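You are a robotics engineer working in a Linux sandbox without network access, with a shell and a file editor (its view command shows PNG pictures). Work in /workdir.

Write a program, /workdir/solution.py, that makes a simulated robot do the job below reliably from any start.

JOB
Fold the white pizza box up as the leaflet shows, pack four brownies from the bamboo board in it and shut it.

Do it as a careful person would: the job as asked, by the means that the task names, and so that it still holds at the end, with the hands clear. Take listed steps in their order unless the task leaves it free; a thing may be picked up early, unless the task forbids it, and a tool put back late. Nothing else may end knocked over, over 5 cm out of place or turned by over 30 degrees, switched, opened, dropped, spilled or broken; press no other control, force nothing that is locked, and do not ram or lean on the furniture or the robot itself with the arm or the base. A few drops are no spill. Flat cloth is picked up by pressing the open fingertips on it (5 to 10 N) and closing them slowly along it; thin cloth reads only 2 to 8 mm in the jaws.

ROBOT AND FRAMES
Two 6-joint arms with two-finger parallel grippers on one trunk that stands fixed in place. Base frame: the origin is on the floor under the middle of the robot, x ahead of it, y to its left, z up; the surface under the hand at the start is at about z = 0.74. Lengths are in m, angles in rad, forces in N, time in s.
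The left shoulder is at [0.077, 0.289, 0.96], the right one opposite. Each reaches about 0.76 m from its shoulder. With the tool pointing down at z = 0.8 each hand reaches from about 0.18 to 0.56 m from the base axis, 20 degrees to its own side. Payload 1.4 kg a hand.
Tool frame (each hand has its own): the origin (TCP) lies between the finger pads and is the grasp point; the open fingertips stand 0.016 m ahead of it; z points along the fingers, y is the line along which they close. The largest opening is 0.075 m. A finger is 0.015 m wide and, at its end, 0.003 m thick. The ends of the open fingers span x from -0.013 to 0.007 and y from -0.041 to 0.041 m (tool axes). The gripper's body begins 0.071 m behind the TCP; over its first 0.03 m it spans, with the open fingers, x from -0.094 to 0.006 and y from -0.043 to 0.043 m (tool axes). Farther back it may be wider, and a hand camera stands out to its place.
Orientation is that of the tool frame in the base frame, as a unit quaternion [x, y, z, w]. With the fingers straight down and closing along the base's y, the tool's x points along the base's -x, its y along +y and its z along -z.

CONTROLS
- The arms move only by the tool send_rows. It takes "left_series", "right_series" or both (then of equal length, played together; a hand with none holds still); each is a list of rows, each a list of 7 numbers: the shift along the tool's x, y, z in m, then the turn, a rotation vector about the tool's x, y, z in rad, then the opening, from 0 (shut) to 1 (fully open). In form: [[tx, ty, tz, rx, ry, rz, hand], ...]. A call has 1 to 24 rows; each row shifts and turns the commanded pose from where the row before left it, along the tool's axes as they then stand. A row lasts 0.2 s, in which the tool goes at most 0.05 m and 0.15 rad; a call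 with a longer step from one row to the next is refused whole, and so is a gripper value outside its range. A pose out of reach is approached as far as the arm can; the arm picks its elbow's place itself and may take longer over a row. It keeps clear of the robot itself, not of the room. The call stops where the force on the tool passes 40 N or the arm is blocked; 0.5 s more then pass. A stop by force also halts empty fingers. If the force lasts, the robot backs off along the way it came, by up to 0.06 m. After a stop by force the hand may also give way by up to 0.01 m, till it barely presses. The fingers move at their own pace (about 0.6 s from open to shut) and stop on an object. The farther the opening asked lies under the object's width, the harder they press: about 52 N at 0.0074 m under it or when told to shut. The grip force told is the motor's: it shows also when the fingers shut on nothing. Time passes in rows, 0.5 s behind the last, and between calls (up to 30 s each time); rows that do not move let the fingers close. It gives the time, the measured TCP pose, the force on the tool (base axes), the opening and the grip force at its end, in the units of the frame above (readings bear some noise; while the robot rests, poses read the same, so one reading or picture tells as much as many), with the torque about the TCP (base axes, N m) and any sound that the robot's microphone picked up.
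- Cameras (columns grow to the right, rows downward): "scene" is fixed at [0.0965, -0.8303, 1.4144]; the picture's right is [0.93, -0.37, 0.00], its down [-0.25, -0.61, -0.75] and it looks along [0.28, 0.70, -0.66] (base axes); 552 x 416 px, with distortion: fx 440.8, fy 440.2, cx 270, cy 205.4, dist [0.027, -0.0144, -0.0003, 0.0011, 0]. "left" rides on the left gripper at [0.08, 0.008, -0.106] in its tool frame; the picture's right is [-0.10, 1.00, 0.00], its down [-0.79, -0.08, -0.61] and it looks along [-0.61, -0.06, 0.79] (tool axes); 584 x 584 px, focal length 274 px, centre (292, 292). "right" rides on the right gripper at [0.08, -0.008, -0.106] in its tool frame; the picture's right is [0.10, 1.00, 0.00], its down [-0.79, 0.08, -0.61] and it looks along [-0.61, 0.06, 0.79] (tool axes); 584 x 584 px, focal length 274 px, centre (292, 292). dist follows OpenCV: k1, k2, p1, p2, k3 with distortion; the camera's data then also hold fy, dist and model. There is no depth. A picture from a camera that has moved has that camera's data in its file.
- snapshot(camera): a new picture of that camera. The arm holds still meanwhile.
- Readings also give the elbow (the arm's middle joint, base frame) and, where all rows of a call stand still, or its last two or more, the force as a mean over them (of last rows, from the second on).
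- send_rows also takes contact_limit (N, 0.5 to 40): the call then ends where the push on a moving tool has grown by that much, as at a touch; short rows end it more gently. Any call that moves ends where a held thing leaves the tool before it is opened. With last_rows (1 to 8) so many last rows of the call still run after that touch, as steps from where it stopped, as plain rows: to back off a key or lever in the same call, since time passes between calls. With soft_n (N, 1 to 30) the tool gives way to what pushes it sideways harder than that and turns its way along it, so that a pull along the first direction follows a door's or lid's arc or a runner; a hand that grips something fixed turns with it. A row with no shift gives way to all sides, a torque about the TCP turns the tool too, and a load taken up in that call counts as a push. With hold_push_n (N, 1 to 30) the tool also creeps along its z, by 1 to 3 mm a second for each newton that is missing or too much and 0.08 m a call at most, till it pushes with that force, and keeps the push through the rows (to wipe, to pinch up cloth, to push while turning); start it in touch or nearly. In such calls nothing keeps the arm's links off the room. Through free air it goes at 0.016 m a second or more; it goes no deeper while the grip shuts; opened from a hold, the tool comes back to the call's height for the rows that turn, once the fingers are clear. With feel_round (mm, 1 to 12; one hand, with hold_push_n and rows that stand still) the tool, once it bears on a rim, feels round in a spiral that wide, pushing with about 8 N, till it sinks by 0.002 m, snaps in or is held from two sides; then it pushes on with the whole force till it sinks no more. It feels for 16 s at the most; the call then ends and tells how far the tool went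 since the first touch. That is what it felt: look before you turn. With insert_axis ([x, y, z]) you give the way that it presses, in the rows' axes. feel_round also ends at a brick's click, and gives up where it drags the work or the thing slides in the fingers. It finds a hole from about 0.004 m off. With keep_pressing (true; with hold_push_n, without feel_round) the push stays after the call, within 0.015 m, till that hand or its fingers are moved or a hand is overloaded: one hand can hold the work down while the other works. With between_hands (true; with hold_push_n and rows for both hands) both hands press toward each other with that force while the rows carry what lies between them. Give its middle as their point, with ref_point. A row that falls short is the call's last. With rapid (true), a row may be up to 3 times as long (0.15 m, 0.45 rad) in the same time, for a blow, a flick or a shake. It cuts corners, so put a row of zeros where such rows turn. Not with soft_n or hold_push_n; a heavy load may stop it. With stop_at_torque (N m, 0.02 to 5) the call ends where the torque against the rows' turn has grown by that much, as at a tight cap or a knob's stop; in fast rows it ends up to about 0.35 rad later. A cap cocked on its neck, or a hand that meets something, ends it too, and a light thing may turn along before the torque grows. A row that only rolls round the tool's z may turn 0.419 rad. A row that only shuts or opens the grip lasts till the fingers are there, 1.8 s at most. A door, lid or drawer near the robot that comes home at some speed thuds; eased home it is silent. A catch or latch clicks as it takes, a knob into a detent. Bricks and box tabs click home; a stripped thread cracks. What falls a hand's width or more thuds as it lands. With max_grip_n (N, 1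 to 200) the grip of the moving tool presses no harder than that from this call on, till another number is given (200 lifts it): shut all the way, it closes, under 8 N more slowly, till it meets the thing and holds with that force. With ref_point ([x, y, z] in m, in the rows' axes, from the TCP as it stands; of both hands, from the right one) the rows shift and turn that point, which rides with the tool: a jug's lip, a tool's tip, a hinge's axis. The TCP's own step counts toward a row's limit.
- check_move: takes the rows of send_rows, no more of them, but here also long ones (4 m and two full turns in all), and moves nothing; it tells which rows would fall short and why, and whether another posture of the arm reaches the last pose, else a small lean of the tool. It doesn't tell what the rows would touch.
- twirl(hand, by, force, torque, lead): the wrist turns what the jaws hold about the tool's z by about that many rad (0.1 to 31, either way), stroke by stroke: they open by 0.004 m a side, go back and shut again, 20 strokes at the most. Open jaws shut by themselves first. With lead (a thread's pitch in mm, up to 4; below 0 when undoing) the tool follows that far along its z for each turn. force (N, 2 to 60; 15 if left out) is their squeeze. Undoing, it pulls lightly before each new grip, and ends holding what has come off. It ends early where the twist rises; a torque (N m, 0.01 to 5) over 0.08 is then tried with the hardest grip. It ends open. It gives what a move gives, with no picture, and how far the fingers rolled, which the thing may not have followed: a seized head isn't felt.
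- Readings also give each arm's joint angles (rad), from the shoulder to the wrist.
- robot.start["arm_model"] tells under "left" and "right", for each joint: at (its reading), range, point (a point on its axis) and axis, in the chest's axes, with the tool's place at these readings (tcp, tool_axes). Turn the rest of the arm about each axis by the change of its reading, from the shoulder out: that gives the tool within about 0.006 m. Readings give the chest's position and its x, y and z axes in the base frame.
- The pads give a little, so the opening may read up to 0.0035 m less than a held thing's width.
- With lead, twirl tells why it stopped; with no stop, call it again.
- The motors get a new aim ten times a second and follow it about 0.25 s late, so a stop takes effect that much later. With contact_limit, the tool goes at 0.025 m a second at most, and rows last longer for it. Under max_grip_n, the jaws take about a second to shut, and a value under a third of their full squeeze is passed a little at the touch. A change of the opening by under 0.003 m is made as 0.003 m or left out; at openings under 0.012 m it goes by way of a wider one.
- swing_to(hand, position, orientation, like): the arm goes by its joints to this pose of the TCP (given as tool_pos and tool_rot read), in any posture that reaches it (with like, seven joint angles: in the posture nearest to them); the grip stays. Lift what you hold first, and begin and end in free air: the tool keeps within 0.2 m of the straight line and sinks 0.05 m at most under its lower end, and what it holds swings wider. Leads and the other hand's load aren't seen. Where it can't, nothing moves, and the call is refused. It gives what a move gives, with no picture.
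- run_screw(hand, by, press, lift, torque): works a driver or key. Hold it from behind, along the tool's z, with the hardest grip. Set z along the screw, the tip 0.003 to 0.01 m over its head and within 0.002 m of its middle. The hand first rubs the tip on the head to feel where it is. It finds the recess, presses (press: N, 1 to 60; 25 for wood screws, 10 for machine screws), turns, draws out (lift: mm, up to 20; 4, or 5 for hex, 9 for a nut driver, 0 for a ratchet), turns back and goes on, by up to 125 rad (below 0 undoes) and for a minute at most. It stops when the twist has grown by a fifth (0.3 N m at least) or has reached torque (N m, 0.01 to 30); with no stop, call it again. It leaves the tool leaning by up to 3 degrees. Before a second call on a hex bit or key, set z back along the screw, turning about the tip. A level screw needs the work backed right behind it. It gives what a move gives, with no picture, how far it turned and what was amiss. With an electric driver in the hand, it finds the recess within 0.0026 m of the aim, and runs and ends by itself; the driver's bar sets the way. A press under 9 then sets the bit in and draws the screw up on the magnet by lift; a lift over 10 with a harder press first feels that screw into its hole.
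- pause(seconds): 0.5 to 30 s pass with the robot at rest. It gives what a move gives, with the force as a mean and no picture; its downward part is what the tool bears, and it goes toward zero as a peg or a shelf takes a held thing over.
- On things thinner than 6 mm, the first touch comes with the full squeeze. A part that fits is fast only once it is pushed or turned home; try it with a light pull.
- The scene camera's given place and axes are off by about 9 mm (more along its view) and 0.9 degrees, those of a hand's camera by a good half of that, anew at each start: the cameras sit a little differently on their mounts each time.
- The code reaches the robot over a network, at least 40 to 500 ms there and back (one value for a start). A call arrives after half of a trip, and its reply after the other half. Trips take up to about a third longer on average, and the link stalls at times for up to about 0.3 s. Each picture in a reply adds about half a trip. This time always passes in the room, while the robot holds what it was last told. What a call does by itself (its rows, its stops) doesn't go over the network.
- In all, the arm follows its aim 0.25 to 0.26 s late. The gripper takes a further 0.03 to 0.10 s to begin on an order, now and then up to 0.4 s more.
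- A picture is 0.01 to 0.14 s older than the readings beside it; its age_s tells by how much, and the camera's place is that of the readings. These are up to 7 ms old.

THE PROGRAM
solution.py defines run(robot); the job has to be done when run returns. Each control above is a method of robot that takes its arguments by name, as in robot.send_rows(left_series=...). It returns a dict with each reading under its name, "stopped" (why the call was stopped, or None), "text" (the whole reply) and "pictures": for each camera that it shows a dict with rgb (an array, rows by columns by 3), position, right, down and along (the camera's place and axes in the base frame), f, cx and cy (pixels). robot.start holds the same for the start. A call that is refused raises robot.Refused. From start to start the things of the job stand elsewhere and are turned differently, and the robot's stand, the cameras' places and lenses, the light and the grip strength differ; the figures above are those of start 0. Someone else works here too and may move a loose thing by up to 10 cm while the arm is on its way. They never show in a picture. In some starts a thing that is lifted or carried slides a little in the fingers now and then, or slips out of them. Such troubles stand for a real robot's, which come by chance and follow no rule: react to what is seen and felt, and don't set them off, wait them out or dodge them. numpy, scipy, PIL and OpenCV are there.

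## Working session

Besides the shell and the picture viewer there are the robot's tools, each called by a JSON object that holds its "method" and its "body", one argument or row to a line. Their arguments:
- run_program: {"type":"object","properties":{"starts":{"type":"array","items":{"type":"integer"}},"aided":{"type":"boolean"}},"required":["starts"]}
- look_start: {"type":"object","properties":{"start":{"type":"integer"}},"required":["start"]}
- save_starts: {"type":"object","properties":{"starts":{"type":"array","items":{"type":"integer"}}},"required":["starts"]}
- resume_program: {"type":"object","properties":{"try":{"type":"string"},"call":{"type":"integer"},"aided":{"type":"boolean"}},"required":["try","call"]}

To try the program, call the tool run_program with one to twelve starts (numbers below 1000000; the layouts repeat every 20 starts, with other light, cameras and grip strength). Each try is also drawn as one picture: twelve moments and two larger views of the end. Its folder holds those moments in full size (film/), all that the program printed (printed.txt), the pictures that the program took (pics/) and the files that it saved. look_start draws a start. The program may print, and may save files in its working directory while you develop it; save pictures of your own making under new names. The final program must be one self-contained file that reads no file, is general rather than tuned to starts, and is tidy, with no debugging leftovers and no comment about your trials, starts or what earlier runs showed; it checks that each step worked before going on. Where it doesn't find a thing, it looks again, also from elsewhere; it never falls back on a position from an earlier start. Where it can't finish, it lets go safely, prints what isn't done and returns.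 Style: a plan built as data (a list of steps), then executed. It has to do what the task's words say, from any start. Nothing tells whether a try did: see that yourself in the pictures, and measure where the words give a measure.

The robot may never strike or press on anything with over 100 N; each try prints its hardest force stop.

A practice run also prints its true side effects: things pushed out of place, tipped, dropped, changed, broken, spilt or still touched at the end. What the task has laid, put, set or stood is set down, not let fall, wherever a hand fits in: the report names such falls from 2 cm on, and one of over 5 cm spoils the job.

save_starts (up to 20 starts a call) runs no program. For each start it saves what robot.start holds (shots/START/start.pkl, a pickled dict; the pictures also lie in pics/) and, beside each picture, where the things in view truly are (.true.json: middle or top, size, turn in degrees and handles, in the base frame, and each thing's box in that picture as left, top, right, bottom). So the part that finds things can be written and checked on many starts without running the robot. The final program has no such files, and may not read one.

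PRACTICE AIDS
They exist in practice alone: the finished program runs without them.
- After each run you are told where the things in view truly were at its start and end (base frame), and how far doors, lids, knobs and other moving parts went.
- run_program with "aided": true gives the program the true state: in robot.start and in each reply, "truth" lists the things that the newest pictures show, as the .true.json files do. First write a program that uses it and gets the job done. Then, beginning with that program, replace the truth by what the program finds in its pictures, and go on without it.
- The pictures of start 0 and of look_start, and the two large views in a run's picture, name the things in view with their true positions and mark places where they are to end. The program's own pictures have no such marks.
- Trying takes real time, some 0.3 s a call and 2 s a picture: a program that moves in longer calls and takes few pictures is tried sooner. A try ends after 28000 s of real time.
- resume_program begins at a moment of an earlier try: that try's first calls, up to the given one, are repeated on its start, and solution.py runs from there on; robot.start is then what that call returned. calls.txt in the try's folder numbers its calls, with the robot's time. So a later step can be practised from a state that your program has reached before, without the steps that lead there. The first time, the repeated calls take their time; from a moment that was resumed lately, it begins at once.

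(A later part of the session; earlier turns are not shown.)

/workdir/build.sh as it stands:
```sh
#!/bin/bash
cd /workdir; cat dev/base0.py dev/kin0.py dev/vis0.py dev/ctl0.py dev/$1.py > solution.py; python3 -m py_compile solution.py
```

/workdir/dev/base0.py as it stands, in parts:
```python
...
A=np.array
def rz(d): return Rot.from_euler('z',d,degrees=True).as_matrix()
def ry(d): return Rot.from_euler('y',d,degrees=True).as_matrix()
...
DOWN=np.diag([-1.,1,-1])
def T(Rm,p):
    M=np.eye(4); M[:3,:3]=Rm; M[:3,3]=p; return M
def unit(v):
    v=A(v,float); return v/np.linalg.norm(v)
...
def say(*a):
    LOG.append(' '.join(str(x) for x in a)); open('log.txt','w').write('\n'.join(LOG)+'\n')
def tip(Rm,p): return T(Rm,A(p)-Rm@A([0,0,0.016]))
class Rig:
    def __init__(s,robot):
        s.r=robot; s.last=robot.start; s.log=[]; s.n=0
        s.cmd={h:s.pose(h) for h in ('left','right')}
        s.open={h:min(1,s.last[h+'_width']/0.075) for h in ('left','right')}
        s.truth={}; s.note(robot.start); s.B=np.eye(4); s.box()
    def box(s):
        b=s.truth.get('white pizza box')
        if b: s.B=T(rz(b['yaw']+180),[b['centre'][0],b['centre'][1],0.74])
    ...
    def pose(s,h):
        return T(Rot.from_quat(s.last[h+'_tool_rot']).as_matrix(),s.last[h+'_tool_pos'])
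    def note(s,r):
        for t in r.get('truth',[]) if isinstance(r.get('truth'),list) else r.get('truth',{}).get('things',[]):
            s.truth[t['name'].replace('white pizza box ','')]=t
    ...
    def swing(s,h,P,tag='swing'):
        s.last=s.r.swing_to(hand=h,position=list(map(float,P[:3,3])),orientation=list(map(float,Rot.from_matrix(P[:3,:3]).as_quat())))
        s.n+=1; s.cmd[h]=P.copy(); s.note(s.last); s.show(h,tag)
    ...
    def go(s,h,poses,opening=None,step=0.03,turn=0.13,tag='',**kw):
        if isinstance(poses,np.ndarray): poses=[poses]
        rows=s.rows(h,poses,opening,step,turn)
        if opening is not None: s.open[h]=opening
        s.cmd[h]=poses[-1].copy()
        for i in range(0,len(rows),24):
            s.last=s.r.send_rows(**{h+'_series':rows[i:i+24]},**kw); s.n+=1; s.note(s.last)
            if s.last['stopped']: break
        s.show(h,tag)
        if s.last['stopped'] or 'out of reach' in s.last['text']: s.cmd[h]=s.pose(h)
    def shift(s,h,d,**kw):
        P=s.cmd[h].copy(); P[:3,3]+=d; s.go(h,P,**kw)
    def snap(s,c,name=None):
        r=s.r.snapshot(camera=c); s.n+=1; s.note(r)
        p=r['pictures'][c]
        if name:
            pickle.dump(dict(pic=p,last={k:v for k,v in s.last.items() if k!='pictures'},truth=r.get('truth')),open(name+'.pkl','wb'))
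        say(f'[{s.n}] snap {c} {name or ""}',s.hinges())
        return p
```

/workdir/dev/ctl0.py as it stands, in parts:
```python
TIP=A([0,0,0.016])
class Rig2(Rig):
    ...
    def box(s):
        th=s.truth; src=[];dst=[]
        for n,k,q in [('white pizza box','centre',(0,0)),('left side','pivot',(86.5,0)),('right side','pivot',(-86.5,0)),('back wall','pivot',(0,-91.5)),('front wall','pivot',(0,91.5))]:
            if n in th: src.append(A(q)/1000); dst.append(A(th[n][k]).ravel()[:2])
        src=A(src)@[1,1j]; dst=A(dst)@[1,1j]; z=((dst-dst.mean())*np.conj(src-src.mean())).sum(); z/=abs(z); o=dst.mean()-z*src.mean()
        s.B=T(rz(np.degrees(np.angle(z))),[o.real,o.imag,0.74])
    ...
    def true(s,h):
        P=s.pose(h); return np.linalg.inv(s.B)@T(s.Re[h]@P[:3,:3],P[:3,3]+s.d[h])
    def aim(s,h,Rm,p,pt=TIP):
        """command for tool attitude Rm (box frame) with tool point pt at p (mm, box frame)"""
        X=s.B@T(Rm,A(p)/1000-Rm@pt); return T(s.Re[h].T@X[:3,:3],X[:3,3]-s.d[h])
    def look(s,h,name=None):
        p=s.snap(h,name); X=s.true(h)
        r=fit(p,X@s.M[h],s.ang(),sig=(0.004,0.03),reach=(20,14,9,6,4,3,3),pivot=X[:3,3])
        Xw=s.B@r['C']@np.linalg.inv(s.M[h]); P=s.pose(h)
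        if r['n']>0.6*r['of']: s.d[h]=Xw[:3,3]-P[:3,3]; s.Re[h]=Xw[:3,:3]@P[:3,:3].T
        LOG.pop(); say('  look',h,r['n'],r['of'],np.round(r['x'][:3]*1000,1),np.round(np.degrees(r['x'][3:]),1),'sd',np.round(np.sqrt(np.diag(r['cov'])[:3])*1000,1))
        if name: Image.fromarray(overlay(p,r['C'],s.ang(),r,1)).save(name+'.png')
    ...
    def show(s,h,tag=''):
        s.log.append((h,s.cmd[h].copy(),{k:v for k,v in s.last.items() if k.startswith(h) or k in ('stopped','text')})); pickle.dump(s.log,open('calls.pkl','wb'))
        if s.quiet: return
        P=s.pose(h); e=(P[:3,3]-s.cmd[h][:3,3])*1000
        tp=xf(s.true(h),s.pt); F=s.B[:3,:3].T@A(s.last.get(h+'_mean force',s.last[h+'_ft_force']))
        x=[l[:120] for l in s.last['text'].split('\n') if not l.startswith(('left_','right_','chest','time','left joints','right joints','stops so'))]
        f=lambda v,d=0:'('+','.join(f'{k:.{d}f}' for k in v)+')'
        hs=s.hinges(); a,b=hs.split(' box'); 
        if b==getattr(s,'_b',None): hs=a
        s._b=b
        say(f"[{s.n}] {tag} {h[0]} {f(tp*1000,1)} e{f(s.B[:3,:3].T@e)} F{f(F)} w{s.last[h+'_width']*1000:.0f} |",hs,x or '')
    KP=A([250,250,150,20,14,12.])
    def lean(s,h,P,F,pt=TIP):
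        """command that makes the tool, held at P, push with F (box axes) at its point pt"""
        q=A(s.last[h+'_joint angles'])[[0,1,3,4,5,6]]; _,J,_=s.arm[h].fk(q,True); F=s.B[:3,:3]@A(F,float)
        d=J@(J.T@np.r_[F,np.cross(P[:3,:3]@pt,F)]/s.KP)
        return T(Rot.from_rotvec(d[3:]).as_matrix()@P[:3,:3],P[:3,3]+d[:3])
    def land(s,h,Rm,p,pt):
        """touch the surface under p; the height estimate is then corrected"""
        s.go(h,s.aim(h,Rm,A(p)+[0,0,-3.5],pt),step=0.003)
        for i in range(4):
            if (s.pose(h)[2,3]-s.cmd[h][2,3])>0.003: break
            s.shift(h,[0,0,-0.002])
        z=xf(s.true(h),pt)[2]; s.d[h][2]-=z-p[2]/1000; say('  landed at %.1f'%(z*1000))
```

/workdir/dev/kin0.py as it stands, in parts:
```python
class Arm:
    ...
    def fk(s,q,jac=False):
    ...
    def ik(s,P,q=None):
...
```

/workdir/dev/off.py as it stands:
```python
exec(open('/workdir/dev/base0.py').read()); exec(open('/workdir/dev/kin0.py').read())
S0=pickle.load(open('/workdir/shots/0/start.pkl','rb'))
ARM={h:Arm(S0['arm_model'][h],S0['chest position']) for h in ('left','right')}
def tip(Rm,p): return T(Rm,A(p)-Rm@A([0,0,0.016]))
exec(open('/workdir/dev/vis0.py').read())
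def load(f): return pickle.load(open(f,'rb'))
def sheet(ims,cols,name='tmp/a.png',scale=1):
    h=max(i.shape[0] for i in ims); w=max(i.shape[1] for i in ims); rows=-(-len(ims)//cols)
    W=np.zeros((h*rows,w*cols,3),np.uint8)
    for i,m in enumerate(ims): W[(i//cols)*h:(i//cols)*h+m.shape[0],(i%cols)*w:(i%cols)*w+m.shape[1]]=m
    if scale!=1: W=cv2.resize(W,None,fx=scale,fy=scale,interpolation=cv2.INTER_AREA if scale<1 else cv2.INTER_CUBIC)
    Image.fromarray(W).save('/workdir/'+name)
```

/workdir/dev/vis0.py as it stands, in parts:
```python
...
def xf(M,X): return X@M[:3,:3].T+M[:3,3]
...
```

```bash
cd /workdir; cat > dev/e10.py <<'E'
def run(robot):
    g=Rig2(robot); g.quiet=True; L=48.5
    RL=rz(-55)@ry(-25)@DOWN
    for sg,ramp,N in [(-1,12,9),(1,8,9)]:
        g.go('right',g.aim('right',DOWN,[0,-100,120]),opening=0)
        hp=A([-sg*30,65,2.8]); g.pt=TIP
        g.go('left',[g.aim('left',RL,hp+[0,0,110]),g.aim('left',RL,hp+[0,0,8])],opening=0)
        g.go('left',g.aim('left',RL,hp+[0,0,-3]),step=0.004); g.quiet=False
        g.go('left',g.lean('left',g.aim('left',RL,hp),[0,0,-24]),step=0.004)
        h='right'; key='left side' if sg>0 else 'right side'; v=-25
        say('==',sg,ramp,N)
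        RR=ry(sg*ramp)@rz(-90)@DOWN
        g.pt=A([0.003,-np.sign((RR@[0,1,0])[0])*sg*0.0015,0.016])
        at=lambda p: g.aim(h,RR,p,g.pt)
        g.quiet=True
        g.go(h,[at([sg*138,v,90]),at([sg*138,v,8])])
        g.look(h,f'a{sg}'); g.snap('scene'); g.quiet=False
        g.land(h,RR,[sg*138,v,0],g.pt)
        def arc(angles,s,N,**kw):
            for a in angles:
                r=np.radians(a); n=N(a) if callable(N) else N; f=min(8,3+a*.25)
                g.go(h,g.lean(h,at([sg*(86.5+L*np.cos(r)-s*.5),v,0.3+L*np.sin(r)-s]),[-sg*max(n,f*np.sin(r)),0,f*np.cos(r)*(a>0)],g.pt),step=0.005)
        g.go(h,at([sg*137,v,0.3]))
        arc([0,3,7,12],0,N)
        g.go(h,at([sg*139,v,10])); g.go(h,at([sg*139,v,1.5]))
        a0=g.truth[key]['now']
        if a0>2:
            s=L*np.sin(np.radians(a0))-1.5
            arc([a0,20,35,50,65],s,6)
            g.go(h,at([sg*125,v,38])); g.go(h,[at([sg*140,v,35]),at([sg*140,v,15])])
            a0=g.truth[key]['now']
            if a0>20:
                s=12
                arc([a0,45,60],s,6)
                for a in (75,90,105,120,135,150):
                    r=np.radians(a); n=A([-sg*np.sin(r),0,np.cos(r)])
                    g.go(h,g.lean(h,at(A([sg*(86.5+36*np.cos(r)),v,1.4+36*np.sin(r)])-1.4*n),7*n,g.pt),step=0.005)
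                    if a==105: g.snap('scene'); g.snap(h,f'b{sg}')
                g.go(h,[at([sg*75,v,45]),at([sg*125,v,45])])
        g.go(h,at([sg*140,v,90]))
        g.last=robot.pause(seconds=20); g.note(g.last); g.show(h)
        g.quiet=True; g.go('left',g.aim('left',RL,hp+[0,0,110]))
    g.snap('scene')
E
./build.sh e10
```

```text
(no output)
```

{"method": "run_program", "body": {
  "starts": [0],
  "aided": true
}}

```text
start 0: the program ran to its end; ended at 107 s after 42 calls; force stops 6, the hardest at 60 N; side effects: none; picture: runs/013_start0/film.png
truly, at the start (base frame, m): white pizza box middle [0.397, -0.187, 0.741], turned 178.0 degrees; brownie middle [0.341, 0.063, 0.762], turned -86.0 degrees; white pizza box inside top [0.397, -0.188, 0.743], turned 178.0 degrees; brownie middle [0.426, 0.071, 0.762], turned -81.0 degrees; brownie middle [0.417, 0.157, 0.762], turned -88.0 degrees; brownie middle [0.333, 0.148, 0.762], turned -79.0 degrees; bamboo board middle [0.38, 0.11, 0.746], turned -83.0 degrees; white pizza box right side middle [0.286, -0.182, 0.741], turned to 0.0 degrees (shut 90.0, open 0.0); white pizza box front wall middle [0.402, -0.071, 0.741], turned to -0.0 degrees (shut 90.0, open 0.0); white pizza box right front ear middle [0.291, -0.065, 0.741], turned to -0.0 degrees (shut 90.0, open 0.0); white pizza box back wall middle [0.392, -0.302, 0.741], turned to -0.0 degrees (shut 90.0, open 0.0); white pizza box wall top middle [0.403, -0.044, 0.741], turned to -0.0 degrees (shut 90.0, open 0.0); white pizza box right back ear middle [0.282, -0.297, 0.741], turned to 0.0 degrees (shut 90.0, open 0.0); white pizza box left side middle [0.507, -0.191, 0.741], turned to 0.0 degrees (shut 90.0, open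 0.0); white pizza box inner wall middle [0.404, -0.017, 0.741], turned to 0.0 degrees (shut 90.0, open 0.0); white pizza box left front ear middle [0.512, -0.074, 0.741], turned to -0.0 degrees (shut 90.0, open 0.0)
truly, at the end (base frame, m): white pizza box middle [0.41, -0.188, 0.742], turned -179.0 degrees; brownie middle [0.341, 0.063, 0.762], turned -86.0 degrees; white pizza box inside top [0.41, -0.19, 0.743], turned -179.0 degrees; brownie middle [0.426, 0.071, 0.762], turned -81.0 degrees; brownie middle [0.417, 0.157, 0.762], turned -88.0 degrees; brownie middle [0.333, 0.148, 0.762], turned -79.0 degrees; white pizza box left side middle [0.521, -0.187, 0.741], turned to -0.0 degrees (shut 90.0, open 0.0); white pizza box left back ear middle [0.522, -0.302, 0.742], turned to 0.0 degrees (shut 90.0, open 0.0); white pizza box front wall middle [0.409, -0.073, 0.742], turned to 0.0 degrees (shut 90.0, open 0.0); white pizza box right front ear middle [0.299, -0.072, 0.742], turned to 0.0 degrees (shut 90.0, open 0.0); white pizza box wall top middle [0.409, -0.045, 0.742], turned to -0.0 degrees (shut 90.0, open 0.0); white pizza box inner wall middle [0.408, -0.018, 0.742], turned to -0.0 degrees (shut 90.0, open 0.0); white pizza box right side middle [0.3, -0.19, 0.742], turned to 0.0 degrees (shut 90.0, open 0.0); pizza box leaflet middle [0.709, -0.201, 0.873], turned -85.0 degrees; white pizza box left front ear middle [0.52, -0.07, 0.742], turned to 0.0 degrees (shut 90.0, open 0.0); white pizza box back wall middle [0.412, -0.304, 0.741], turned to -0.0 degrees (shut 90.0, open 0.0)
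truly, parts that move: white pizza box right side turns from 90 (shut) to 0 (open) degrees: 0 at the start, 0 to 0 on the way, 0 at the end; white pizza box front wall turns from 90 (shut) to 0 (open) degrees: -0 at the start, -0 to -0 on the way, 0 at the end; white pizza box right front ear turns from 90 (shut) to 0 (open) degrees: -0 at the start, -0 to -0 on the way, 0 at the end; white pizza box back wall turns from 90 (shut) to 0 (open) degrees: -0 at the start, -0 to -0 on the way, -0 at the end; white pizza box wall top turns from 90 (shut) to 0 (open) degrees: -0 at the start, -0 to -0 on the way, -0 at the end; white pizza box right back ear turns from 90 (shut) to 0 (open) degrees: 0 at the start, 0 to 0 on the way, 0 at the end; white pizza box left side turns from 90 (shut) to 0 (open) degrees: 0 at the start, 0 to 0 on the way, -0 at the end; white pizza box inner wall turns from 90 (shut) to 0 (open) degrees: 0 at the start, 0 to 0 on the way, -0 at the end
```

```bash
cd /workdir; ./lg
```

```text
[4]  l (32.0,61.7,6.2) e(32,-36,51) F(-4,3,13) w0 |  box[397, -187, 741] 178.0 0 ['stopped in row 16 (left hand): the force on the tool passed its limit at 42 N (the readings are from after the stop); th']
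== -1 12 9
  look right 176 176 [-1.3  1.8  1.4] [-0.3 -2.3  2.4] sd [0.4 0.7 1.7]
[7] snap scene   box[397, -187, 741] 178.0 0
[8]  r (-139.4,-24.6,0.4) e(-1,0,4) F(1,-1,6) w0 |  box[410, -188, 742] -179.0 0 ['stopped in row 5 (right hand): the force on the tool passed its limit at 48 N (the readings are from after the stop); th']
[9]  r (-142.7,-25.3,0.5) e(-3,-1,2) F(-2,-4,18) w0 |  
[10]  r (-144.2,-25.9,-1.3) e(-5,-1,2) F(-6,-7,29) w0 |  
[11]  r (-143.0,-25.4,0.2) e(-3,-1,6) F(-6,-6,28) w0 |  ['stopped in row 1 (right hand): the force on the tool passed its limit at 60 N (the readings are from after the stop); th']
[12]  r (-142.9,-25.5,0.1) e(0,0,2) F(-5,-5,27) w0 |  ['stopped in row 1 (right hand): the force on the tool passed its limit at 47 N (the readings are from after the stop); th']
  landed at 0.1
[13]  r (-142.9,-25.5,-0.1) e(-6,-1,-0) F(-5,-6,25) w0 |  
[14]  r (-143.0,-25.2,0.2) e(-50,-6,-10) F(-2,-4,16) w0 |  ['stopped in row 7 (right hand): the force on the tool passed its limit at 44 N (the readings are from after the stop); th']
[15]  r (-138.8,-24.6,0.9) e(-50,-8,-13) F(-15,-7,24) w1 |  
[16]  r (-85.9,-15.2,18.8) e(-1,0,-0) F(-0,-0,1) w0 |  
[17]  r (-81.1,-15.7,33.2) e(1,0,-1) F(1,0,-2) w0 |  
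[18]  r (-137.0,-27.0,8.9) e(2,-2,-1) F(1,0,-2) w0 |  
[19]  r (-138.4,-26.5,1.4) e(1,-1,-0) F(-0,-0,2) w0 |  
[20]  r (-137.7,-26.1,89.3) e(2,-1,-1) F(1,-1,-2) w0 |  
[20]  r (-137.2,-25.7,89.7) e(3,-1,-0) F(0,-0,-0) w0 |  
[25]  l (-28.4,61.6,7.7) e(30,-40,48) F(-1,-1,12) w0 |  box[411, -189, 741] -179.0 0 ['stopped in row 16 (left hand): the force on the tool passed its limit at 48 N (the readings are from after the stop); th']
== 1 8 9
  look right 115 258 [-3.1 -0.3 -0.3] [ 0.5  1.2 -3.8] sd [3.6 3.  3.2]
[28] snap scene   box[411, -189, 741] -179.0 0
[30]  r (137.4,-26.0,3.7) e(-1,-1,7) F(-2,-2,8) w0 |  
  landed at 3.7
[31]  r (136.8,-26.1,1.5) e(-0,-1,1) F(5,0,2) w0 |  
[32]  r (122.6,-24.7,0.9) e(23,1,3) F(8,-1,8) w0 |  
[33]  r (98.9,-24.9,7.0) e(1,-1,-0) F(-4,-0,1) w0 |  
[34]  r (98.5,-25.1,14.8) e(0,-1,-0) F(4,-0,-1) w0 |  
[35]  r (96.8,-24.7,20.6) e(-1,-2,-0) F(-1,-0,0) w0 |  
[36]  r (136.7,-24.9,11.3) e(-2,0,1) F(-4,0,0) w0 |  
[37]  r (138.1,-24.7,2.9) e(-1,0,1) F(-0,0,0) w0 |  
[38]  r (138.6,-23.9,68.5) e(-1,1,-22) F(3,0,0) w0 |  ['right hand out of reach, approached as far as the arm can: row 3 (row 3: joint 4 at its end (1 is at the shoulder); shor']
[38]  r (138.4,-24.0,68.7) e(-0,-0,0) F(2,0,-0) w0 |  
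[40] snap scene   box[410, -188, 742] -179.0 0
```

```bash
cd /workdir; python3 - <<'E'
import pickle,numpy as np
for run in ('011','012'):
  L=pickle.load(open(f'runs/{run}_start0/calls.pkl','rb'))
  print(run,' | '.join(f"{r['right_width']*1000:.1f} g{r['right_grip_force']:.1f} P{r['right_ft_force'][2]:.0f} Ty{r['right_torque'][1]:.2f}" for h,c,r in L if h=='right'))
E
```

```text
011 74.9 g0.0 P1 Ty0.05 | 74.9 g0.1 P-1 Ty-0.03 | 74.6 g0.2 P26 Ty-1.09 | 65.0 g13.1 P23 Ty-0.93 | 64.7 g11.8 P24 Ty-1.02 | 64.5 g10.8 P23 Ty-0.99 | 64.2 g9.2 P26 Ty-1.14 | 45.8 g0.0 P20 Ty-0.56 | 26.0 g0.0 P11 Ty-0.15 | 74.1 g0.0 P20 Ty-0.61 | 74.9 g0.0 P-1 Ty0.06 | 74.9 g0.0 P-1 Ty0.02 | 74.9 g0.0 P1 Ty0.08 | 74.9 g0.0 P0 Ty0.03 | 74.9 g0.0 P22 Ty0.85 | 70.7 g9.7 P22 Ty0.49 | 70.7 g8.8 P24 Ty0.98 | 70.2 g13.8 P22 Ty0.94 | 69.4 g10.3 P23 Ty1.03 | 45.5 g0.0 P15 Ty0.34 | 25.7 g0.0 P4 Ty-0.02 | 0.0 g40.4 P-1 Ty-0.01 | 73.6 g0.0 P12 Ty0.22 | 74.6 g0.1 P-2 Ty-0.01 | 74.6 g0.0 P0 Ty0.01
012 74.9 g0.0 P1 Ty0.06 | 74.9 g0.1 P0 Ty-0.07 | 74.9 g0.2 P0 Ty0.03 | 74.9 g0.0 P24 Ty0.85 | 69.4 g14.2 P24 Ty0.78 | 66.6 g0.1 P25 Ty0.85 | 74.6 g0.1 P25 Ty0.91 | 74.6 g0.0 P22 Ty0.70 | 69.4 g14.4 P23 Ty0.65 | 54.6 g0.0 P24 Ty0.94 | 32.8 g0.0 P8 Ty0.23 | 74.1 g0.1 P15 Ty0.42 | 74.9 g0.0 P1 Ty-0.02 | 74.9 g0.0 P0 Ty-0.02 | 74.9 g0.1 P1 Ty0.02 | 74.9 g0.1 P1 Ty0.00 | 74.6 g0.1 P4 Ty-0.13 | 74.6 g0.1 P26 Ty-1.05 | 68.9 g7.9 P27 Ty-0.94 | 68.1 g12.1 P27 Ty-1.24 | 74.6 g0.1 P28 Ty-1.09 | 74.6 g0.0 P28 Ty-1.16 | 68.6 g13.4 P26 Ty-0.87 | 67.6 g8.1 P26 Ty-1.33 | 58.5 g0.0 P20 Ty-0.66 | 74.4 g0.1 P23 Ty-0.82 | 74.6 g0.2 P18 Ty-0.66 | 60.6 g9.0 P14 Ty-0.39 | 59.5 g12.2 P29 Ty-0.98 | 49.4 g0.0 P18 Ty-0.52 | 74.1 g0.1 P22 Ty-0.72 | 74.6 g0.1 P13 Ty-0.46 | 0.0 g25.3 P-1 Ty0.00 | 74.6 g0.1 P7 Ty-0.25 | 74.9 g0.1 P4 Ty-0.14 |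 74.9 g0.1 P-2 Ty-0.03 | 74.9 g0.2 P-0 Ty0.03
```

```bash
cd /workdir; python3 - <<'E'
s=open('dev/ctl0.py').read()
s=s.replace("""w{s.last[h+'_width']*1000:.0f} |",hs,x or '')
    KP""","""w{s.last[h+'_width']*1000:.1f} g{s.last[h+'_grip_force']:.0f} T{f(s.B[:3,:3].T@A(s.last[h+'_torque']),1)} |",hs,x or '')
    KP""")
open('dev/ctl0.py','w').write(s)
E
cat > dev/e11.py <<'E'
def run(robot):
    g=Rig2(robot); h='right'; L=48.5; d=14
    for sg,N in [(1,20),(-1,20)]:
        say('==',sg,N); key='left side' if sg>0 else 'right side'; v=-10; t0=-4
        Rt=lambda t: ry(-sg*t)@rz(90)@DOWN
        ys=-np.sign((Rt(0)@[0,1,0])[0])*sg
        inner=lambda w: A([0.003,ys*w/2000,0.016])
        at=lambda t,w,dz=0,d=d: g.aim(h,Rt(t),[sg*(86.5-d),v,2.8+dz],inner(w))
        def press(ts,wf,F=20,**kw):
            g.pt=inner(wf(ts[-1])); g.go(h,[g.lean(h,at(t,wf(t)),[0,0,-F],inner(wf(t))) for t in ts],turn=0.06,**kw)
        g.quiet=True; g.pt=inner(67)
        g.go(h,[at(t0,67,90),at(t0,67,10)],opening=67/75,max_grip_n=200)
        g.look(h,f'a{sg}'); g.snap('scene')
        g.go(h,at(t0,67,4)); g.go(h,at(t0,67,0)); g.quiet=False
        t=t0
        for i in range(6):
            press([t],lambda t:67,step=0.004)
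            share=0.5+sg*(g.B[:3,:3].T@A(g.last['right_torque']))[1]/(0.067*g.last['right_ft_force'][2])
            if share>0.55: break
            t+=0.7
        say('t',t,share)
        g.go(h,g.cmd[h],opening=0,max_grip_n=13)
        wf=lambda t: d*np.cos(np.radians(t))+np.sqrt(L*L-(d*np.sin(np.radians(t)))**2)
        press([t+1,t+2],wf,max_grip_n=N)
        for top in (6,12,20,30,40,50):
            press(np.arange(t+3,top+.1,1.5),wf); t=top-1.5
            if abs(g.truth[key]['now'])<0.6*top: break
        g.snap(h,f'b{sg}')
        g.go(h,at(top,wf(top),1)); g.go(h,at(top,75,3),opening=1); g.go(h,at(0,75,80))
        g.snap('scene')
    g.last=robot.pause(seconds=30); g.note(g.last); g.show(h)
E
./build.sh e11
```

```text
(no output)
```

{"method": "run_program", "body": {
  "starts": [0],
  "aided": true
}}

```text
start 0: the program ran to its end; ended at 80 s after 38 calls; force stops 0; side effects: none; picture: runs/014_start0/film.png
truly, at the start (base frame, m): white pizza box middle [0.397, -0.187, 0.741], turned 178.0 degrees; brownie middle [0.341, 0.063, 0.762], turned -86.0 degrees; white pizza box inside top [0.397, -0.188, 0.743], turned 178.0 degrees; brownie middle [0.426, 0.071, 0.762], turned -81.0 degrees; brownie middle [0.417, 0.157, 0.762], turned -88.0 degrees; brownie middle [0.333, 0.148, 0.762], turned -79.0 degrees; bamboo board middle [0.38, 0.11, 0.746], turned -83.0 degrees; white pizza box right side middle [0.286, -0.182, 0.741], turned to 0.0 degrees (shut 90.0, open 0.0); white pizza box front wall middle [0.402, -0.071, 0.741], turned to -0.0 degrees (shut 90.0, open 0.0); white pizza box right front ear middle [0.291, -0.065, 0.741], turned to -0.0 degrees (shut 90.0, open 0.0); white pizza box back wall middle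 [0.392, -0.302, 0.741], turned to -0.0 degrees (shut 90.0, open 0.0); white pizza box wall top middle [0.403, -0.044, 0.741], turned to -0.0 degrees (shut 90.0, open 0.0); white pizza box right back ear middle [0.282, -0.297, 0.741], turned to 0.0 degrees (shut 90.0, open 0.0); white pizza box left side middle [0.507, -0.191, 0.741], turned to 0.0 degrees (shut 90.0, open 0.0); white pizza box inner wall middle [0.404, -0.017, 0.741], turned to 0.0 degrees (shut 90.0, open 0.0); white pizza box left front ear middle [0.512, -0.074, 0.741], turned to -0.0 degrees (shut 90.0, open 0.0)
truly, at the end (base frame, m): white pizza box middle [0.396, -0.186, 0.742], turned 177.0 degrees; brownie middle [0.341, 0.063, 0.762], turned -86.0 degrees; white pizza box inside top [0.396, -0.188, 0.743], turned 177.0 degrees; brownie middle [0.426, 0.071, 0.762], turned -81.0 degrees; brownie middle [0.417, 0.157, 0.762], turned -88.0 degrees; brownie middle [0.333, 0.148, 0.762], turned -79.0 degrees; white pizza box right side middle [0.286, -0.18, 0.743], turned to 3.5 degrees (shut 90.0, open 0.0); white pizza box right back ear middle [0.279, -0.295, 0.743], turned to 0.0 degrees (shut 90.0, open 0.0); white pizza box right front ear middle [0.293, -0.063, 0.743], turned to 0.1 degrees (shut 90.0, open 0.0); white pizza box back wall middle [0.389, -0.302, 0.742], turned to 0.0 degrees (shut 90.0, open 0.0); white pizza box front wall middle [0.403, -0.071, 0.742], turned to 0.1 degrees (shut 90.0, open 0.0); white pizza box wall top middle [0.405, -0.044, 0.742], turned to -0.0 degrees (shut 90.0, open 0.0); bamboo board middle [0.38, 0.11, 0.746], turned -83.0 degrees; white pizza box inner wall middle [0.406, -0.017, 0.742], turned to -0.0 degrees (shut 90.0, open 0.0); white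 pizza box left side middle [0.507, -0.193, 0.743], turned to 3.8 degrees (shut 90.0, open 0.0); white pizza box right lid wing middle [0.282, -0.41, 0.742], turned to 0.0 degrees (shut 90.0, open 0.0)
truly, parts that move: white pizza box right side turns from 90 (shut) to 0 (open) degrees: 0 at the start, 0 to 17.7 on the way, 3.5 at the end; white pizza box front wall turns from 90 (shut) to 0 (open) degrees: -0 at the start, -0 to 0.2 on the way, 0.1 at the end; white pizza box right front ear turns from 90 (shut) to 0 (open) degrees: -0 at the start, -0 to 0.1 on the way, 0.1 at the end; white pizza box back wall turns from 90 (shut) to 0 (open) degrees: -0 at the start, -0 to -0 on the way, 0 at the end; white pizza box wall top turns from 90 (shut) to 0 (open) degrees: -0 at the start, -0 to -0 on the way, -0 at the end; white pizza box right back ear turns from 90 (shut) to 0 (open) degrees: 0 at the start, 0 to 0 on the way, 0 at the end; white pizza box left side turns from 90 (shut) to 0 (open) degrees: 0 at the start, 0 to 18.8 on the way, 3.8 at the end; white pizza box inner wall turns from 90 (shut) to 0 (open) degrees: 0 at the start, 0 to 0 on the way, -0 at the end
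```

```bash
cd /workdir; ./lg
```

```text
== 1 20
  look right 230 259 [ 2.5  2.8 -0.3] [-0.5 -1.6  2.4] sd [0.2 0.9 0.7]
[3] snap scene   box[397, -187, 741] 178.0 0
[6]  r (71.9,-10.0,-0.7) e(-2,-6,18) F(-5,1,26) w66.3 g0 T(0.2,-1.0,0.1) |  box[397, -187, 741] 178.0 0 
[7]  r (71.9,-9.9,-1.1) e(-2,-6,18) F(-4,2,26) w66.6 g0 T(0.2,-0.9,0.1) |  box[397, -187, 742] 178.0 0 
[8]  r (70.7,-10.0,-1.4) e(-2,-6,18) F(3,3,24) w66.8 g0 T(-0.1,0.8,-0.0) |  box[397, -187, 741] 178.0 0 
t -2.5999999999999996 0.9868594528933865
[9]  r (69.2,-9.9,-1.0) e(-4,-6,18) F(-0,2,26) w61.1 g15 T(-0.0,0.5,-0.0) |  
[10]  r (70.4,-10.1,-2.0) e(-2,-6,17) F(1,1,26) w61.1 g20 T(-0.1,0.8,-0.1) | ls=3 
[11]  r (70.6,-10.3,-2.4) e(1,-6,16) F(1,1,26) w60.6 g18 T(0.1,0.9,-0.1) | ls=10 
[12]  r (72.0,-10.0,-3.2) e(10,-5,15) F(-0,3,23) w57.7 g16 T(0.1,0.7,-0.0) | ls=19 box[396, -187, 741] 178.0 0 
[13]  r (63.2,-9.5,-7.2) e(11,-3,12) F(-3,1,18) w31.2 g0 T(0.0,0.1,0.1) | ls=4 box[398, -186, 741] 177.0 0 
[14] snap right b1 ls=4 box[398, -186, 741] 177.0 0
[15]  r (72.3,-8.1,3.8) e(-0,2,-0) F(2,0,-1) w0.0 g11 T(-0.0,-0.0,-0.0) | ls=4 box[401, -186, 742] 177.0 0 
[16]  r (79.3,-9.0,9.3) e(0,1,1) F(0,1,-0) w74.9 g0 T(-0.0,-0.0,-0.0) | ls=4 
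[17]  r (78.8,-8.6,83.4) e(-0,1,1) F(-4,-1,-0) w74.9 g0 T(-0.0,-0.1,0.0) | ls=4 
[18] snap scene  ls=4 box[401, -186, 742] 177.0 0
== -1 20
  look right 198 200 [-4.2 -1.7  0.6] [ 0.2 -0.3  0.4] sd [0.2 0.9 0.7]
[21] snap scene  ls=4 box[401, -186, 742] 177.0 0
[24]  r (-79.5,-11.6,-0.4) e(13,-5,9) F(4,2,29) w66.3 g0 T(-0.2,0.8,-0.1) | ls=4 
[25]  r (-78.8,-11.5,0.4) e(12,-6,8) F(4,2,28) w66.6 g0 T(-0.1,0.7,-0.1) | ls=4 
[26]  r (-78.5,-11.0,-0.0) e(12,-5,8) F(3,1,29) w66.6 g0 T(-0.1,0.8,-0.2) | ls=4 box[401, -186, 741] 177.0 0 
[27]  r (-77.4,-11.4,-0.1) e(13,-5,7) F(-3,2,26) w66.8 g0 T(-0.0,-1.0,0.1) | ls=4 
t -1.8999999999999997 1.0795363320932727
[28]  r (-75.0,-11.0,0.2) e(15,-5,7) F(-1,1,25) w59.8 g12 T(0.1,-0.7,0.0) | ls=4 
[29]  r (-77.8,-12.0,-0.8) e(12,-6,7) F(-3,3,27) w59.5 g20 T(0.0,-1.0,0.2) | rs=3 ls=4 
[30]  r (-77.8,-11.3,1.1) e(8,-6,8) F(-2,3,26) w59.3 g18 T(-0.0,-1.1,0.2) | rs=10 ls=4 
[31]  r (-79.4,-10.4,2.1) e(1,-7,10) F(-0,1,25) w53.0 g13 T(0.1,-1.0,0.0) | rs=18 ls=4 
[32]  r (-74.7,-8.6,-1.0) e(-3,-6,8) F(1,0,15) w22.1 g0 T(-0.0,-0.2,-0.1) | rs=4 ls=4 box[399, -186, 742] 177.0 0 
[33] snap right b-1 rs=4 ls=4 box[399, -186, 742] 177.0 0
[34]  r (-73.3,-9.8,2.8) e(-1,0,-1) F(-2,-0,-0) w0.0 g15 T(0.1,-0.0,0.0) | rs=4 ls=4 box[395, -186, 742] 177.0 0 
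[35]  r (-81.6,-10.5,9.7) e(-3,-0,2) F(1,1,0) w74.9 g0 T(0.0,-0.0,-0.0) | rs=4 ls=4 box[396, -186, 741] 177.0 0 
[36]  r (-79.1,-9.5,83.7) e(0,0,1) F(1,0,1) w74.9 g0 T(-0.0,0.0,0.0) | rs=4 ls=4 box[396, -186, 742] 177.0 0 
[37] snap scene  rs=4 ls=4 box[396, -186, 742] 177.0 0
[37]  r (-79.5,-9.8,83.8) e(-0,0,1) F(0,0,-0) w74.9 g0 T(0.0,-0.0,-0.0) | rs=4 ls=4 
```

```bash
cd /workdir; cat >> dev/kin0.py <<'E'
def hand_balls(w):
    """Spheres (x, y, z, radius) round the gripper and its camera, in the tool frame."""
    b=[(-0.044,0,-0.105,0.06),(-0.044,0,-0.166,0.045),(0.087,0,-0.116,0.032),(0.03,0,-0.13,0.03)]
    for s in (-1,1):
        b+=[(x,s*(w/2+y),z,r) for x,y,z,r in ((0.001,0.001,0.011,0.005),(-0.004,0.004,-0.008,0.010),(-0.012,0.008,-0.033,0.018),(-0.02,0.01,-0.06,0.026))]
    return A(b)
def arm_balls(arm,q,w):
    M,_,p=arm.fk(q,True); b=hand_balls(w); out=[np.c_[b[:,:3]@M[:3,:3].T+M[:3,3],b[:,3]]]
    for a,c,r,n in ((p[1],p[2],0.05,5),(p[2],p[3],0.045,7),(p[3],p[4],0.045,3)):
        out.append(np.c_[np.linspace(a,c,n),np.full(n,r)])
    return np.vstack(out)
def gap(a,b):
    D=np.linalg.norm(a[:,None,:3]-b[None,:,:3],axis=2)-a[:,None,3]-b[None,:,3]
    return D.min(),np.unravel_index(D.argmin(),D.shape)
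E
cat > tmp/r2.py <<'E'
exec(open('/workdir/dev/off.py').read())
B=T(rz(-2),[0.397,-0.187,0.74])
def W(R,p,pt=A([0,0,.016])): return B@T(R,A(p)/1000-R@pt)
for sg in (1,-1):
  for yaw in (90,-90):
    RR=ry(sg*8)@rz(yaw)@DOWN; pt=A([.003,np.sign((RR@[0,1,0])[0])*sg*.0375,.016])
    Q=[ARM['right'].ik(W(RR,[sg*u,-65,z],pt)) for u,z in ((135,0),(120,34),(90,40))]
    print(sg,yaw,[round(np.degrees(m)) for q,m in Q]); res=[]
    for az in (-90,-75,-60,-45):
      for tilt in (5,10,15,20,25,30):
        for roll in (-110,-90,-45,0,45,90,110):
          RL=rz(az)@ry(-tilt)@rz(roll)@DOWN; q,m=ARM['left'].ik(W(RL,[sg*60,70,2.8]))
          if m<0.06: continue
          M,_,p=ARM['left'].fk(q,True); st=unit(xf(M,A([0,0,.016]))-(p[3]+p[4])/2)
          gp=min(gap(arm_balls(ARM['left'],q,0),arm_balls(ARM['right'],qq,.075))[0] for qq,_ in Q)
          if gp>0.01: res.append((round(np.degrees(np.arccos(-st[2]))),az,tilt,roll,round(gp*1000),round(np.degrees(m))))
    print(sorted(res)[:6])
E
python3 tmp/r2.py
```

```text
1 90 [27, 25, 29]
[(14, -45, 25, 45, 12, 52), (15, -45, 15, 90, 21, 33), (16, -60, 15, 90, 21, 28), (17, -90, 30, -45, 15, 29), (18, -75, 30, 45, 13, 47), (18, -60, 30, 45, 19, 54)]
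1 -90 [26, 26, 26]
[(15, -60, 10, 110, 10, 10), (15, -45, 15, 90, 16, 33), (16, -60, 15, 90, 15, 28), (17, -90, 30, -45, 16, 29), (17, -45, 15, 110, 16, 13), (18, -75, 30, -45, 12, 45)]
-1 90 [29, 34, 41]
[(14, -60, 25, 45, 12, 69), (14, -45, 25, 45, 13, 67), (16, -75, 15, 90, 14, 53), (17, -90, 15, 90, 18, 47), (18, -90, 30, 45, 15, 65), (18, -75, 30, 45, 19, 69)]
-1 -90 [23, 25, 25]
[(14, -60, 25, 45, 12, 69), (15, -90, 10, 90, 14, 38), (17, -90, 15, 90, 22, 47), (18, -90, 30, 45, 16, 65), (18, -75, 30, 45, 19, 69), (19, -75, 20, 90, 19, 55)]
```

```bash
cd /workdir; cat >> dev/ctl0.py <<'E'
    def hold(s,h,Rm,p,F=18):
        s.go(h,[s.aim(h,Rm,A(p)+[0,0,90]),s.aim(h,Rm,A(p)+[0,0,5])],opening=0)
        s.go(h,[s.cmd[h]]*4,hold_push_n=F,keep_pressing=True,tag='hold')
    def unhold(s,h,up=0.09):
        s.shift(h,[0,0,up]); P=s.pose(h); s.swing(h,P)
E
cat > dev/e12.py <<'E'
def run(robot):
    g=Rig2(robot); g.quiet=True; L=48.5; h='right'
    for sg,ramp,N,RL in [(1,6,10,rz(-60)@ry(-15)@rz(90)@DOWN),(-1,8,10,rz(-80)@ry(-13)@rz(90)@DOWN)]:
        key='left side' if sg>0 else 'right side'; v=-65
        say('==',sg,ramp,N)
        RR=ry(sg*ramp)@rz(90)@DOWN
        pt=A([0.003,np.sign((RR@[0,1,0])[0])*sg*0.0375,0.016])
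        at=lambda p: g.aim(h,RR,p,pt)
        g.go(h,[at([sg*138,v,70]),at([sg*138,v,8])],opening=1); g.quiet=False; g.pt=TIP
        g.hold('left',RL,[sg*60,70,2.8],18); g.pt=pt
        g.look(h,f'a{sg}'); g.snap('scene')
        g.go(h,at([sg*138,v,2])); g.go(h,at([sg*138,v,-2]),step=0.002)
        g.go(h,g.lean(h,at([sg*136,v,0]),[-sg*N,0,-8],pt),step=0.005)
        for a in (0,3,8,15,25,35,50,65,80):
            r=np.radians(a); f=min(5,2+a*.2); n=N*max(0.2,1-a/70)
            g.go(h,g.lean(h,at([sg*(86.5+L*np.cos(r)),v,L*np.sin(r)-a/30]),[-sg*(n*np.cos(r)*(a<60)+f*np.sin(r)),0,f*np.cos(r)-n*np.sin(r)*.3],pt),step=0.004)
            if a>5 and g.truth[key]['now']<0.3*a: break
        g.snap(h,f'b{sg}')
        if g.truth[key]['now']>50:
            for a in (70,55,40,25):
                r=np.radians(a); g.go(h,at([sg*(86.5+L*np.cos(r)+2),v,L*np.sin(r)-3]),step=0.003)
        g.go(h,at([sg*142,v,70]))
        g.last=robot.pause(seconds=10); g.note(g.last); g.show(h)
        g.quiet=True; g.unhold('left')
    g.snap('scene')
E
./build.sh e12
```

```text
(no output)
```

{"method": "run_program", "body": {
  "starts": [0],
  "aided": true
}}

```text
start 0: the program ran to its end; ended at 59 s after 33 calls; force stops 0; side effects: none; picture: runs/015_start0/film.png
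truly, at the start (base frame, m): white pizza box middle [0.397, -0.187, 0.741], turned 178.0 degrees; brownie middle [0.341, 0.063, 0.762], turned -86.0 degrees; white pizza box inside top [0.397, -0.188, 0.743], turned 178.0 degrees; brownie middle [0.426, 0.071, 0.762], turned -81.0 degrees; brownie middle [0.417, 0.157, 0.762], turned -88.0 degrees; brownie middle [0.333, 0.148, 0.762], turned -79.0 degrees; bamboo board middle [0.38, 0.11, 0.746], turned -83.0 degrees; white pizza box right side middle [0.286, -0.182, 0.741], turned to 0.0 degrees (shut 90.0, open 0.0); white pizza box front wall middle [0.402, -0.071, 0.741], turned to -0.0 degrees (shut 90.0, open 0.0); white pizza box right front ear middle [0.291, -0.065, 0.741], turned to -0.0 degrees (shut 90.0, open 0.0); white pizza box back wall middle [0.392, -0.302, 0.741], turned to -0.0 degrees (shut 90.0, open 0.0); white pizza box wall top middle [0.403, -0.044, 0.741], turned to -0.0 degrees (shut 90.0, open 0.0); white pizza box right back ear middle [0.282, -0.297, 0.741], turned to 0.0 degrees (shut 90.0, open 0.0); white pizza box left side middle [0.507, -0.191, 0.741], turned to 0.0 degrees (shut 90.0, open 0.0); white pizza box inner wall middle [0.404, -0.017, 0.741], turned to 0.0 degrees (shut 90.0, open 0.0); white pizza box left front ear middle [0.512, -0.074, 0.741], turned to -0.0 degrees (shut 90.0, open 0.0)
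truly, at the end (base frame, m): white pizza box middle [0.364, -0.188, 0.742], turned 177.0 degrees; brownie middle [0.341, 0.063, 0.762], turned -86.0 degrees; white pizza box inside top [0.364, -0.19, 0.743], turned 177.0 degrees; brownie middle [0.426, 0.071, 0.762], turned -81.0 degrees; brownie middle [0.417, 0.157, 0.762], turned -88.0 degrees; brownie middle [0.333, 0.148, 0.762], turned -79.0 degrees; white pizza box front wall middle [0.37, -0.072, 0.742], turned to 0.0 degrees (shut 90.0, open 0.0); white pizza box right back ear middle [0.247, -0.297, 0.742], turned to 0.0 degrees (shut 90.0, open 0.0); white pizza box wall top middle [0.372, -0.045, 0.742], turned to 0.0 degrees (shut 90.0, open 0.0); white pizza box right side middle [0.253, -0.182, 0.742], turned to 0.0 degrees (shut 90.0, open 0.0); white pizza box back wall middle [0.357, -0.303, 0.742], turned to -0.0 degrees (shut 90.0, open 0.0); white pizza box right front ear middle [0.26, -0.065, 0.742], turned to 0.0 degrees (shut 90.0, open 0.0); white pizza box inner wall middle [0.373, -0.018, 0.742], turned to 0.0 degrees (shut 90.0, open 0.0); white pizza box left front ear middle [0.48, -0.077, 0.742], turned to 0.0 degrees (shut 90.0, open 0.0); white pizza box left side middle [0.474, -0.194, 0.742], turned to 0.0 degrees (shut 90.0, open 0.0); white pizza box right lid wing middle [0.251, -0.412, 0.742], turned to 0.0 degrees (shut 90.0, open 0.0)
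truly, parts that move: white pizza box right side turns from 90 (shut) to 0 (open) degrees: 0 at the start, 0 to 0 on the way, 0 at the end; white pizza box front wall turns from 90 (shut) to 0 (open) degrees: -0 at the start, -0 to -0 on the way, 0 at the end; white pizza box right front ear turns from 90 (shut) to 0 (open) degrees: -0 at the start, -0 to -0 on the way, 0 at the end; white pizza box back wall turns from 90 (shut) to 0 (open) degrees: -0 at the start, -0 to -0 on the way, -0 at the end; white pizza box wall top turns from 90 (shut) to 0 (open) degrees: -0 at the start, -0 to -0 on the way, 0 at the end; white pizza box right back ear turns from 90 (shut) to 0 (open) degrees: 0 at the start, 0 to 0 on the way, 0 at the end; white pizza box left side turns from 90 (shut) to 0 (open) degrees: 0 at the start, 0 to 0 on the way, 0 at the end; white pizza box inner wall turns from 90 (shut) to 0 (open) degrees: 0 at the start, 0 to 0 on the way, 0 at the end
```

```bash
cd /workdir; ./lg
```

```text
== 1 6 10
[2]  l (50.9,85.0,101.4) e(-9,15,94) F(-2,1,1) w0.0 g33 T(0.0,-0.0,-0.0) |  box[397, -187, 741] 178.0 0 ["left hand out of reach, approached as far as the arm can: row 10 (row 10: the arm can't take that pose from this posture"]
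[3] hold l (53.1,80.6,78.5) e(2,-4,-23) F(-1,0,1) w0.0 g33 T(0.0,0.0,0.0) |  
  look right 225 274 [ 3.   3.2 -0.8] [-0.5 -1.5  2.5] sd [0.1 0.2 0.6]
[5] snap scene   box[397, -187, 741] 178.0 0
[6]  r (138.4,-65.5,2.4) e(0,-1,0) F(-1,-1,0) w74.9 g0 T(0.0,0.0,-0.0) |  
[7]  r (137.8,-65.7,-1.4) e(-0,-1,1) F(-1,1,3) w74.9 g0 T(0.0,-0.0,0.0) |  
[8]  r (130.7,-66.8,-6.4) e(44,-2,7) F(7,2,21) w74.9 g0 T(0.1,-1.0,0.1) |  
[9]  r (132.1,-66.2,-2.4) e(38,2,-1) F(5,1,6) w74.9 g0 T(-0.0,-0.4,0.1) |  
[10]  r (125.8,-66.6,-1.7) e(30,2,-3) F(6,3,6) w74.9 g0 T(0.0,-0.5,0.1) |  box[391, -187, 742] 178.0 0 
[11]  r (98.2,-71.0,3.2) e(3,-1,-0) F(3,2,2) w74.9 g0 T(0.0,-0.1,0.1) |  box[363, -188, 742] 177.0 0 
[12] snap right b1  box[363, -188, 742] 177.0 0
[13]  r (141.5,-65.3,68.2) e(-0,-0,-2) F(5,1,-1) w74.9 g0 T(0.0,0.1,-0.0) |  
[13]  r (141.4,-64.8,68.6) e(-1,0,-1) F(1,0,-0) w74.9 g0 T(0.0,0.0,0.0) |  
== -1 8 10
[17]  l (-60.3,71.4,9.2) e(-0,1,1) F(-2,2,2) w0.0 g34 T(0.0,0.1,0.0) |  
[18] hold l (-63.1,70.5,5.7) e(-3,0,-2) F(-2,5,13) w0.0 g33 T(0.0,-0.0,0.0) |  box[363, -188, 741] 177.0 0 
  look right 20 168 [ 0.6 -0.2 -0.4] [-0.1  0.1  0.1] sd [1.3 3.8 3.3]
[20] snap scene   box[363, -188, 741] 177.0 0
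[21]  r (-137.6,-64.1,2.9) e(0,1,1) F(-0,-0,0) w74.9 g0 T(-0.0,0.0,-0.0) |  
[22]  r (-138.5,-64.9,0.4) e(-0,0,2) F(-1,3,13) w74.9 g0 T(0.0,0.5,-0.1) |  
[23]  r (-130.5,-64.1,1.1) e(-36,-11,-4) F(-7,-1,8) w74.9 g0 T(0.1,0.5,0.1) |  box[364, -188, 741] 177.0 0 
[24]  r (-90.4,-57.4,4.0) e(-3,-1,-1) F(-1,-0,1) w74.9 g0 T(-0.0,0.1,-0.0) |  
[25]  r (-89.4,-56.4,12.9) e(0,-0,0) F(0,1,-0) w74.9 g0 T(-0.0,-0.0,-0.0) |  
[26]  r (-90.4,-56.9,16.7) e(0,0,0) F(0,0,-1) w74.9 g0 T(0.0,0.0,0.0) |  
[27] snap right b-1  box[364, -188, 741] 177.0 0
[28]  r (-141.1,-65.8,68.7) e(1,-1,-1) F(0,-1,-2) w74.9 g0 T(0.0,-0.0,0.1) |  
[28]  r (-140.9,-65.8,68.9) e(1,-1,-1) F(0,-0,-1) w74.9 g0 T(0.0,-0.0,-0.0) |  
[31] snap scene   box[364, -188, 742] 177.0 0
```

```bash
cd /workdir; python3 - <<'E'
s=open('dev/base0.py').read()
s=s.replace("""        if s.last['stopped'] or 'out of reach' in s.last['text']: s.cmd[h]=s.pose(h)
""","""        if s.last['stopped'] or 'out of reach' in s.last['text']:
            s.cmd[h]=s.pose(h)
            if 'contact_limit' not in kw: say(s.last['text'][-400:]); raise Stop()
""").replace("class Rig:","class Stop(Exception): pass\nclass Rig:")
open('dev/base0.py','w').write(s)
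s=open('dev/ctl0.py').read()
s=s.replace("[s.aim(h,Rm,A(p)+[0,0,90]),s.aim(h,Rm,A(p)+[0,0,5])]","[s.aim(h,Rm,A(p)+[-20,50,70]),s.aim(h,Rm,A(p)+[0,0,30]),s.aim(h,Rm,A(p)+[0,0,5])]")
s=s.replace("s.shift(h,[0,0,up]); P=s.pose(h); s.swing(h,P)","s.shift(h,[0,0,0.03]); s.shift(h,[-0.02,0.05,0.04]); P=s.pose(h); s.swing(h,P)")
s=s.replace("p=s.snap(h,name); X=s.true(h)","p=s.snap(h,name); s.box(); X=s.true(h)")
open('dev/ctl0.py','w').write(s)
E
cat > dev/tail.py <<'E'
_run=run
def run(robot):
    try: _run(robot)
    except Stop: robot.snapshot(camera='scene')
E
sed -i 's#dev/$1.py#dev/$1.py dev/tail.py#' build.sh; sed -i 's/(1,6,10,/(1,6,7,/; s/(-1,8,10,/(-1,8,7,/' dev/e12.py; ./build.sh e12
```

```text
(no output)
```

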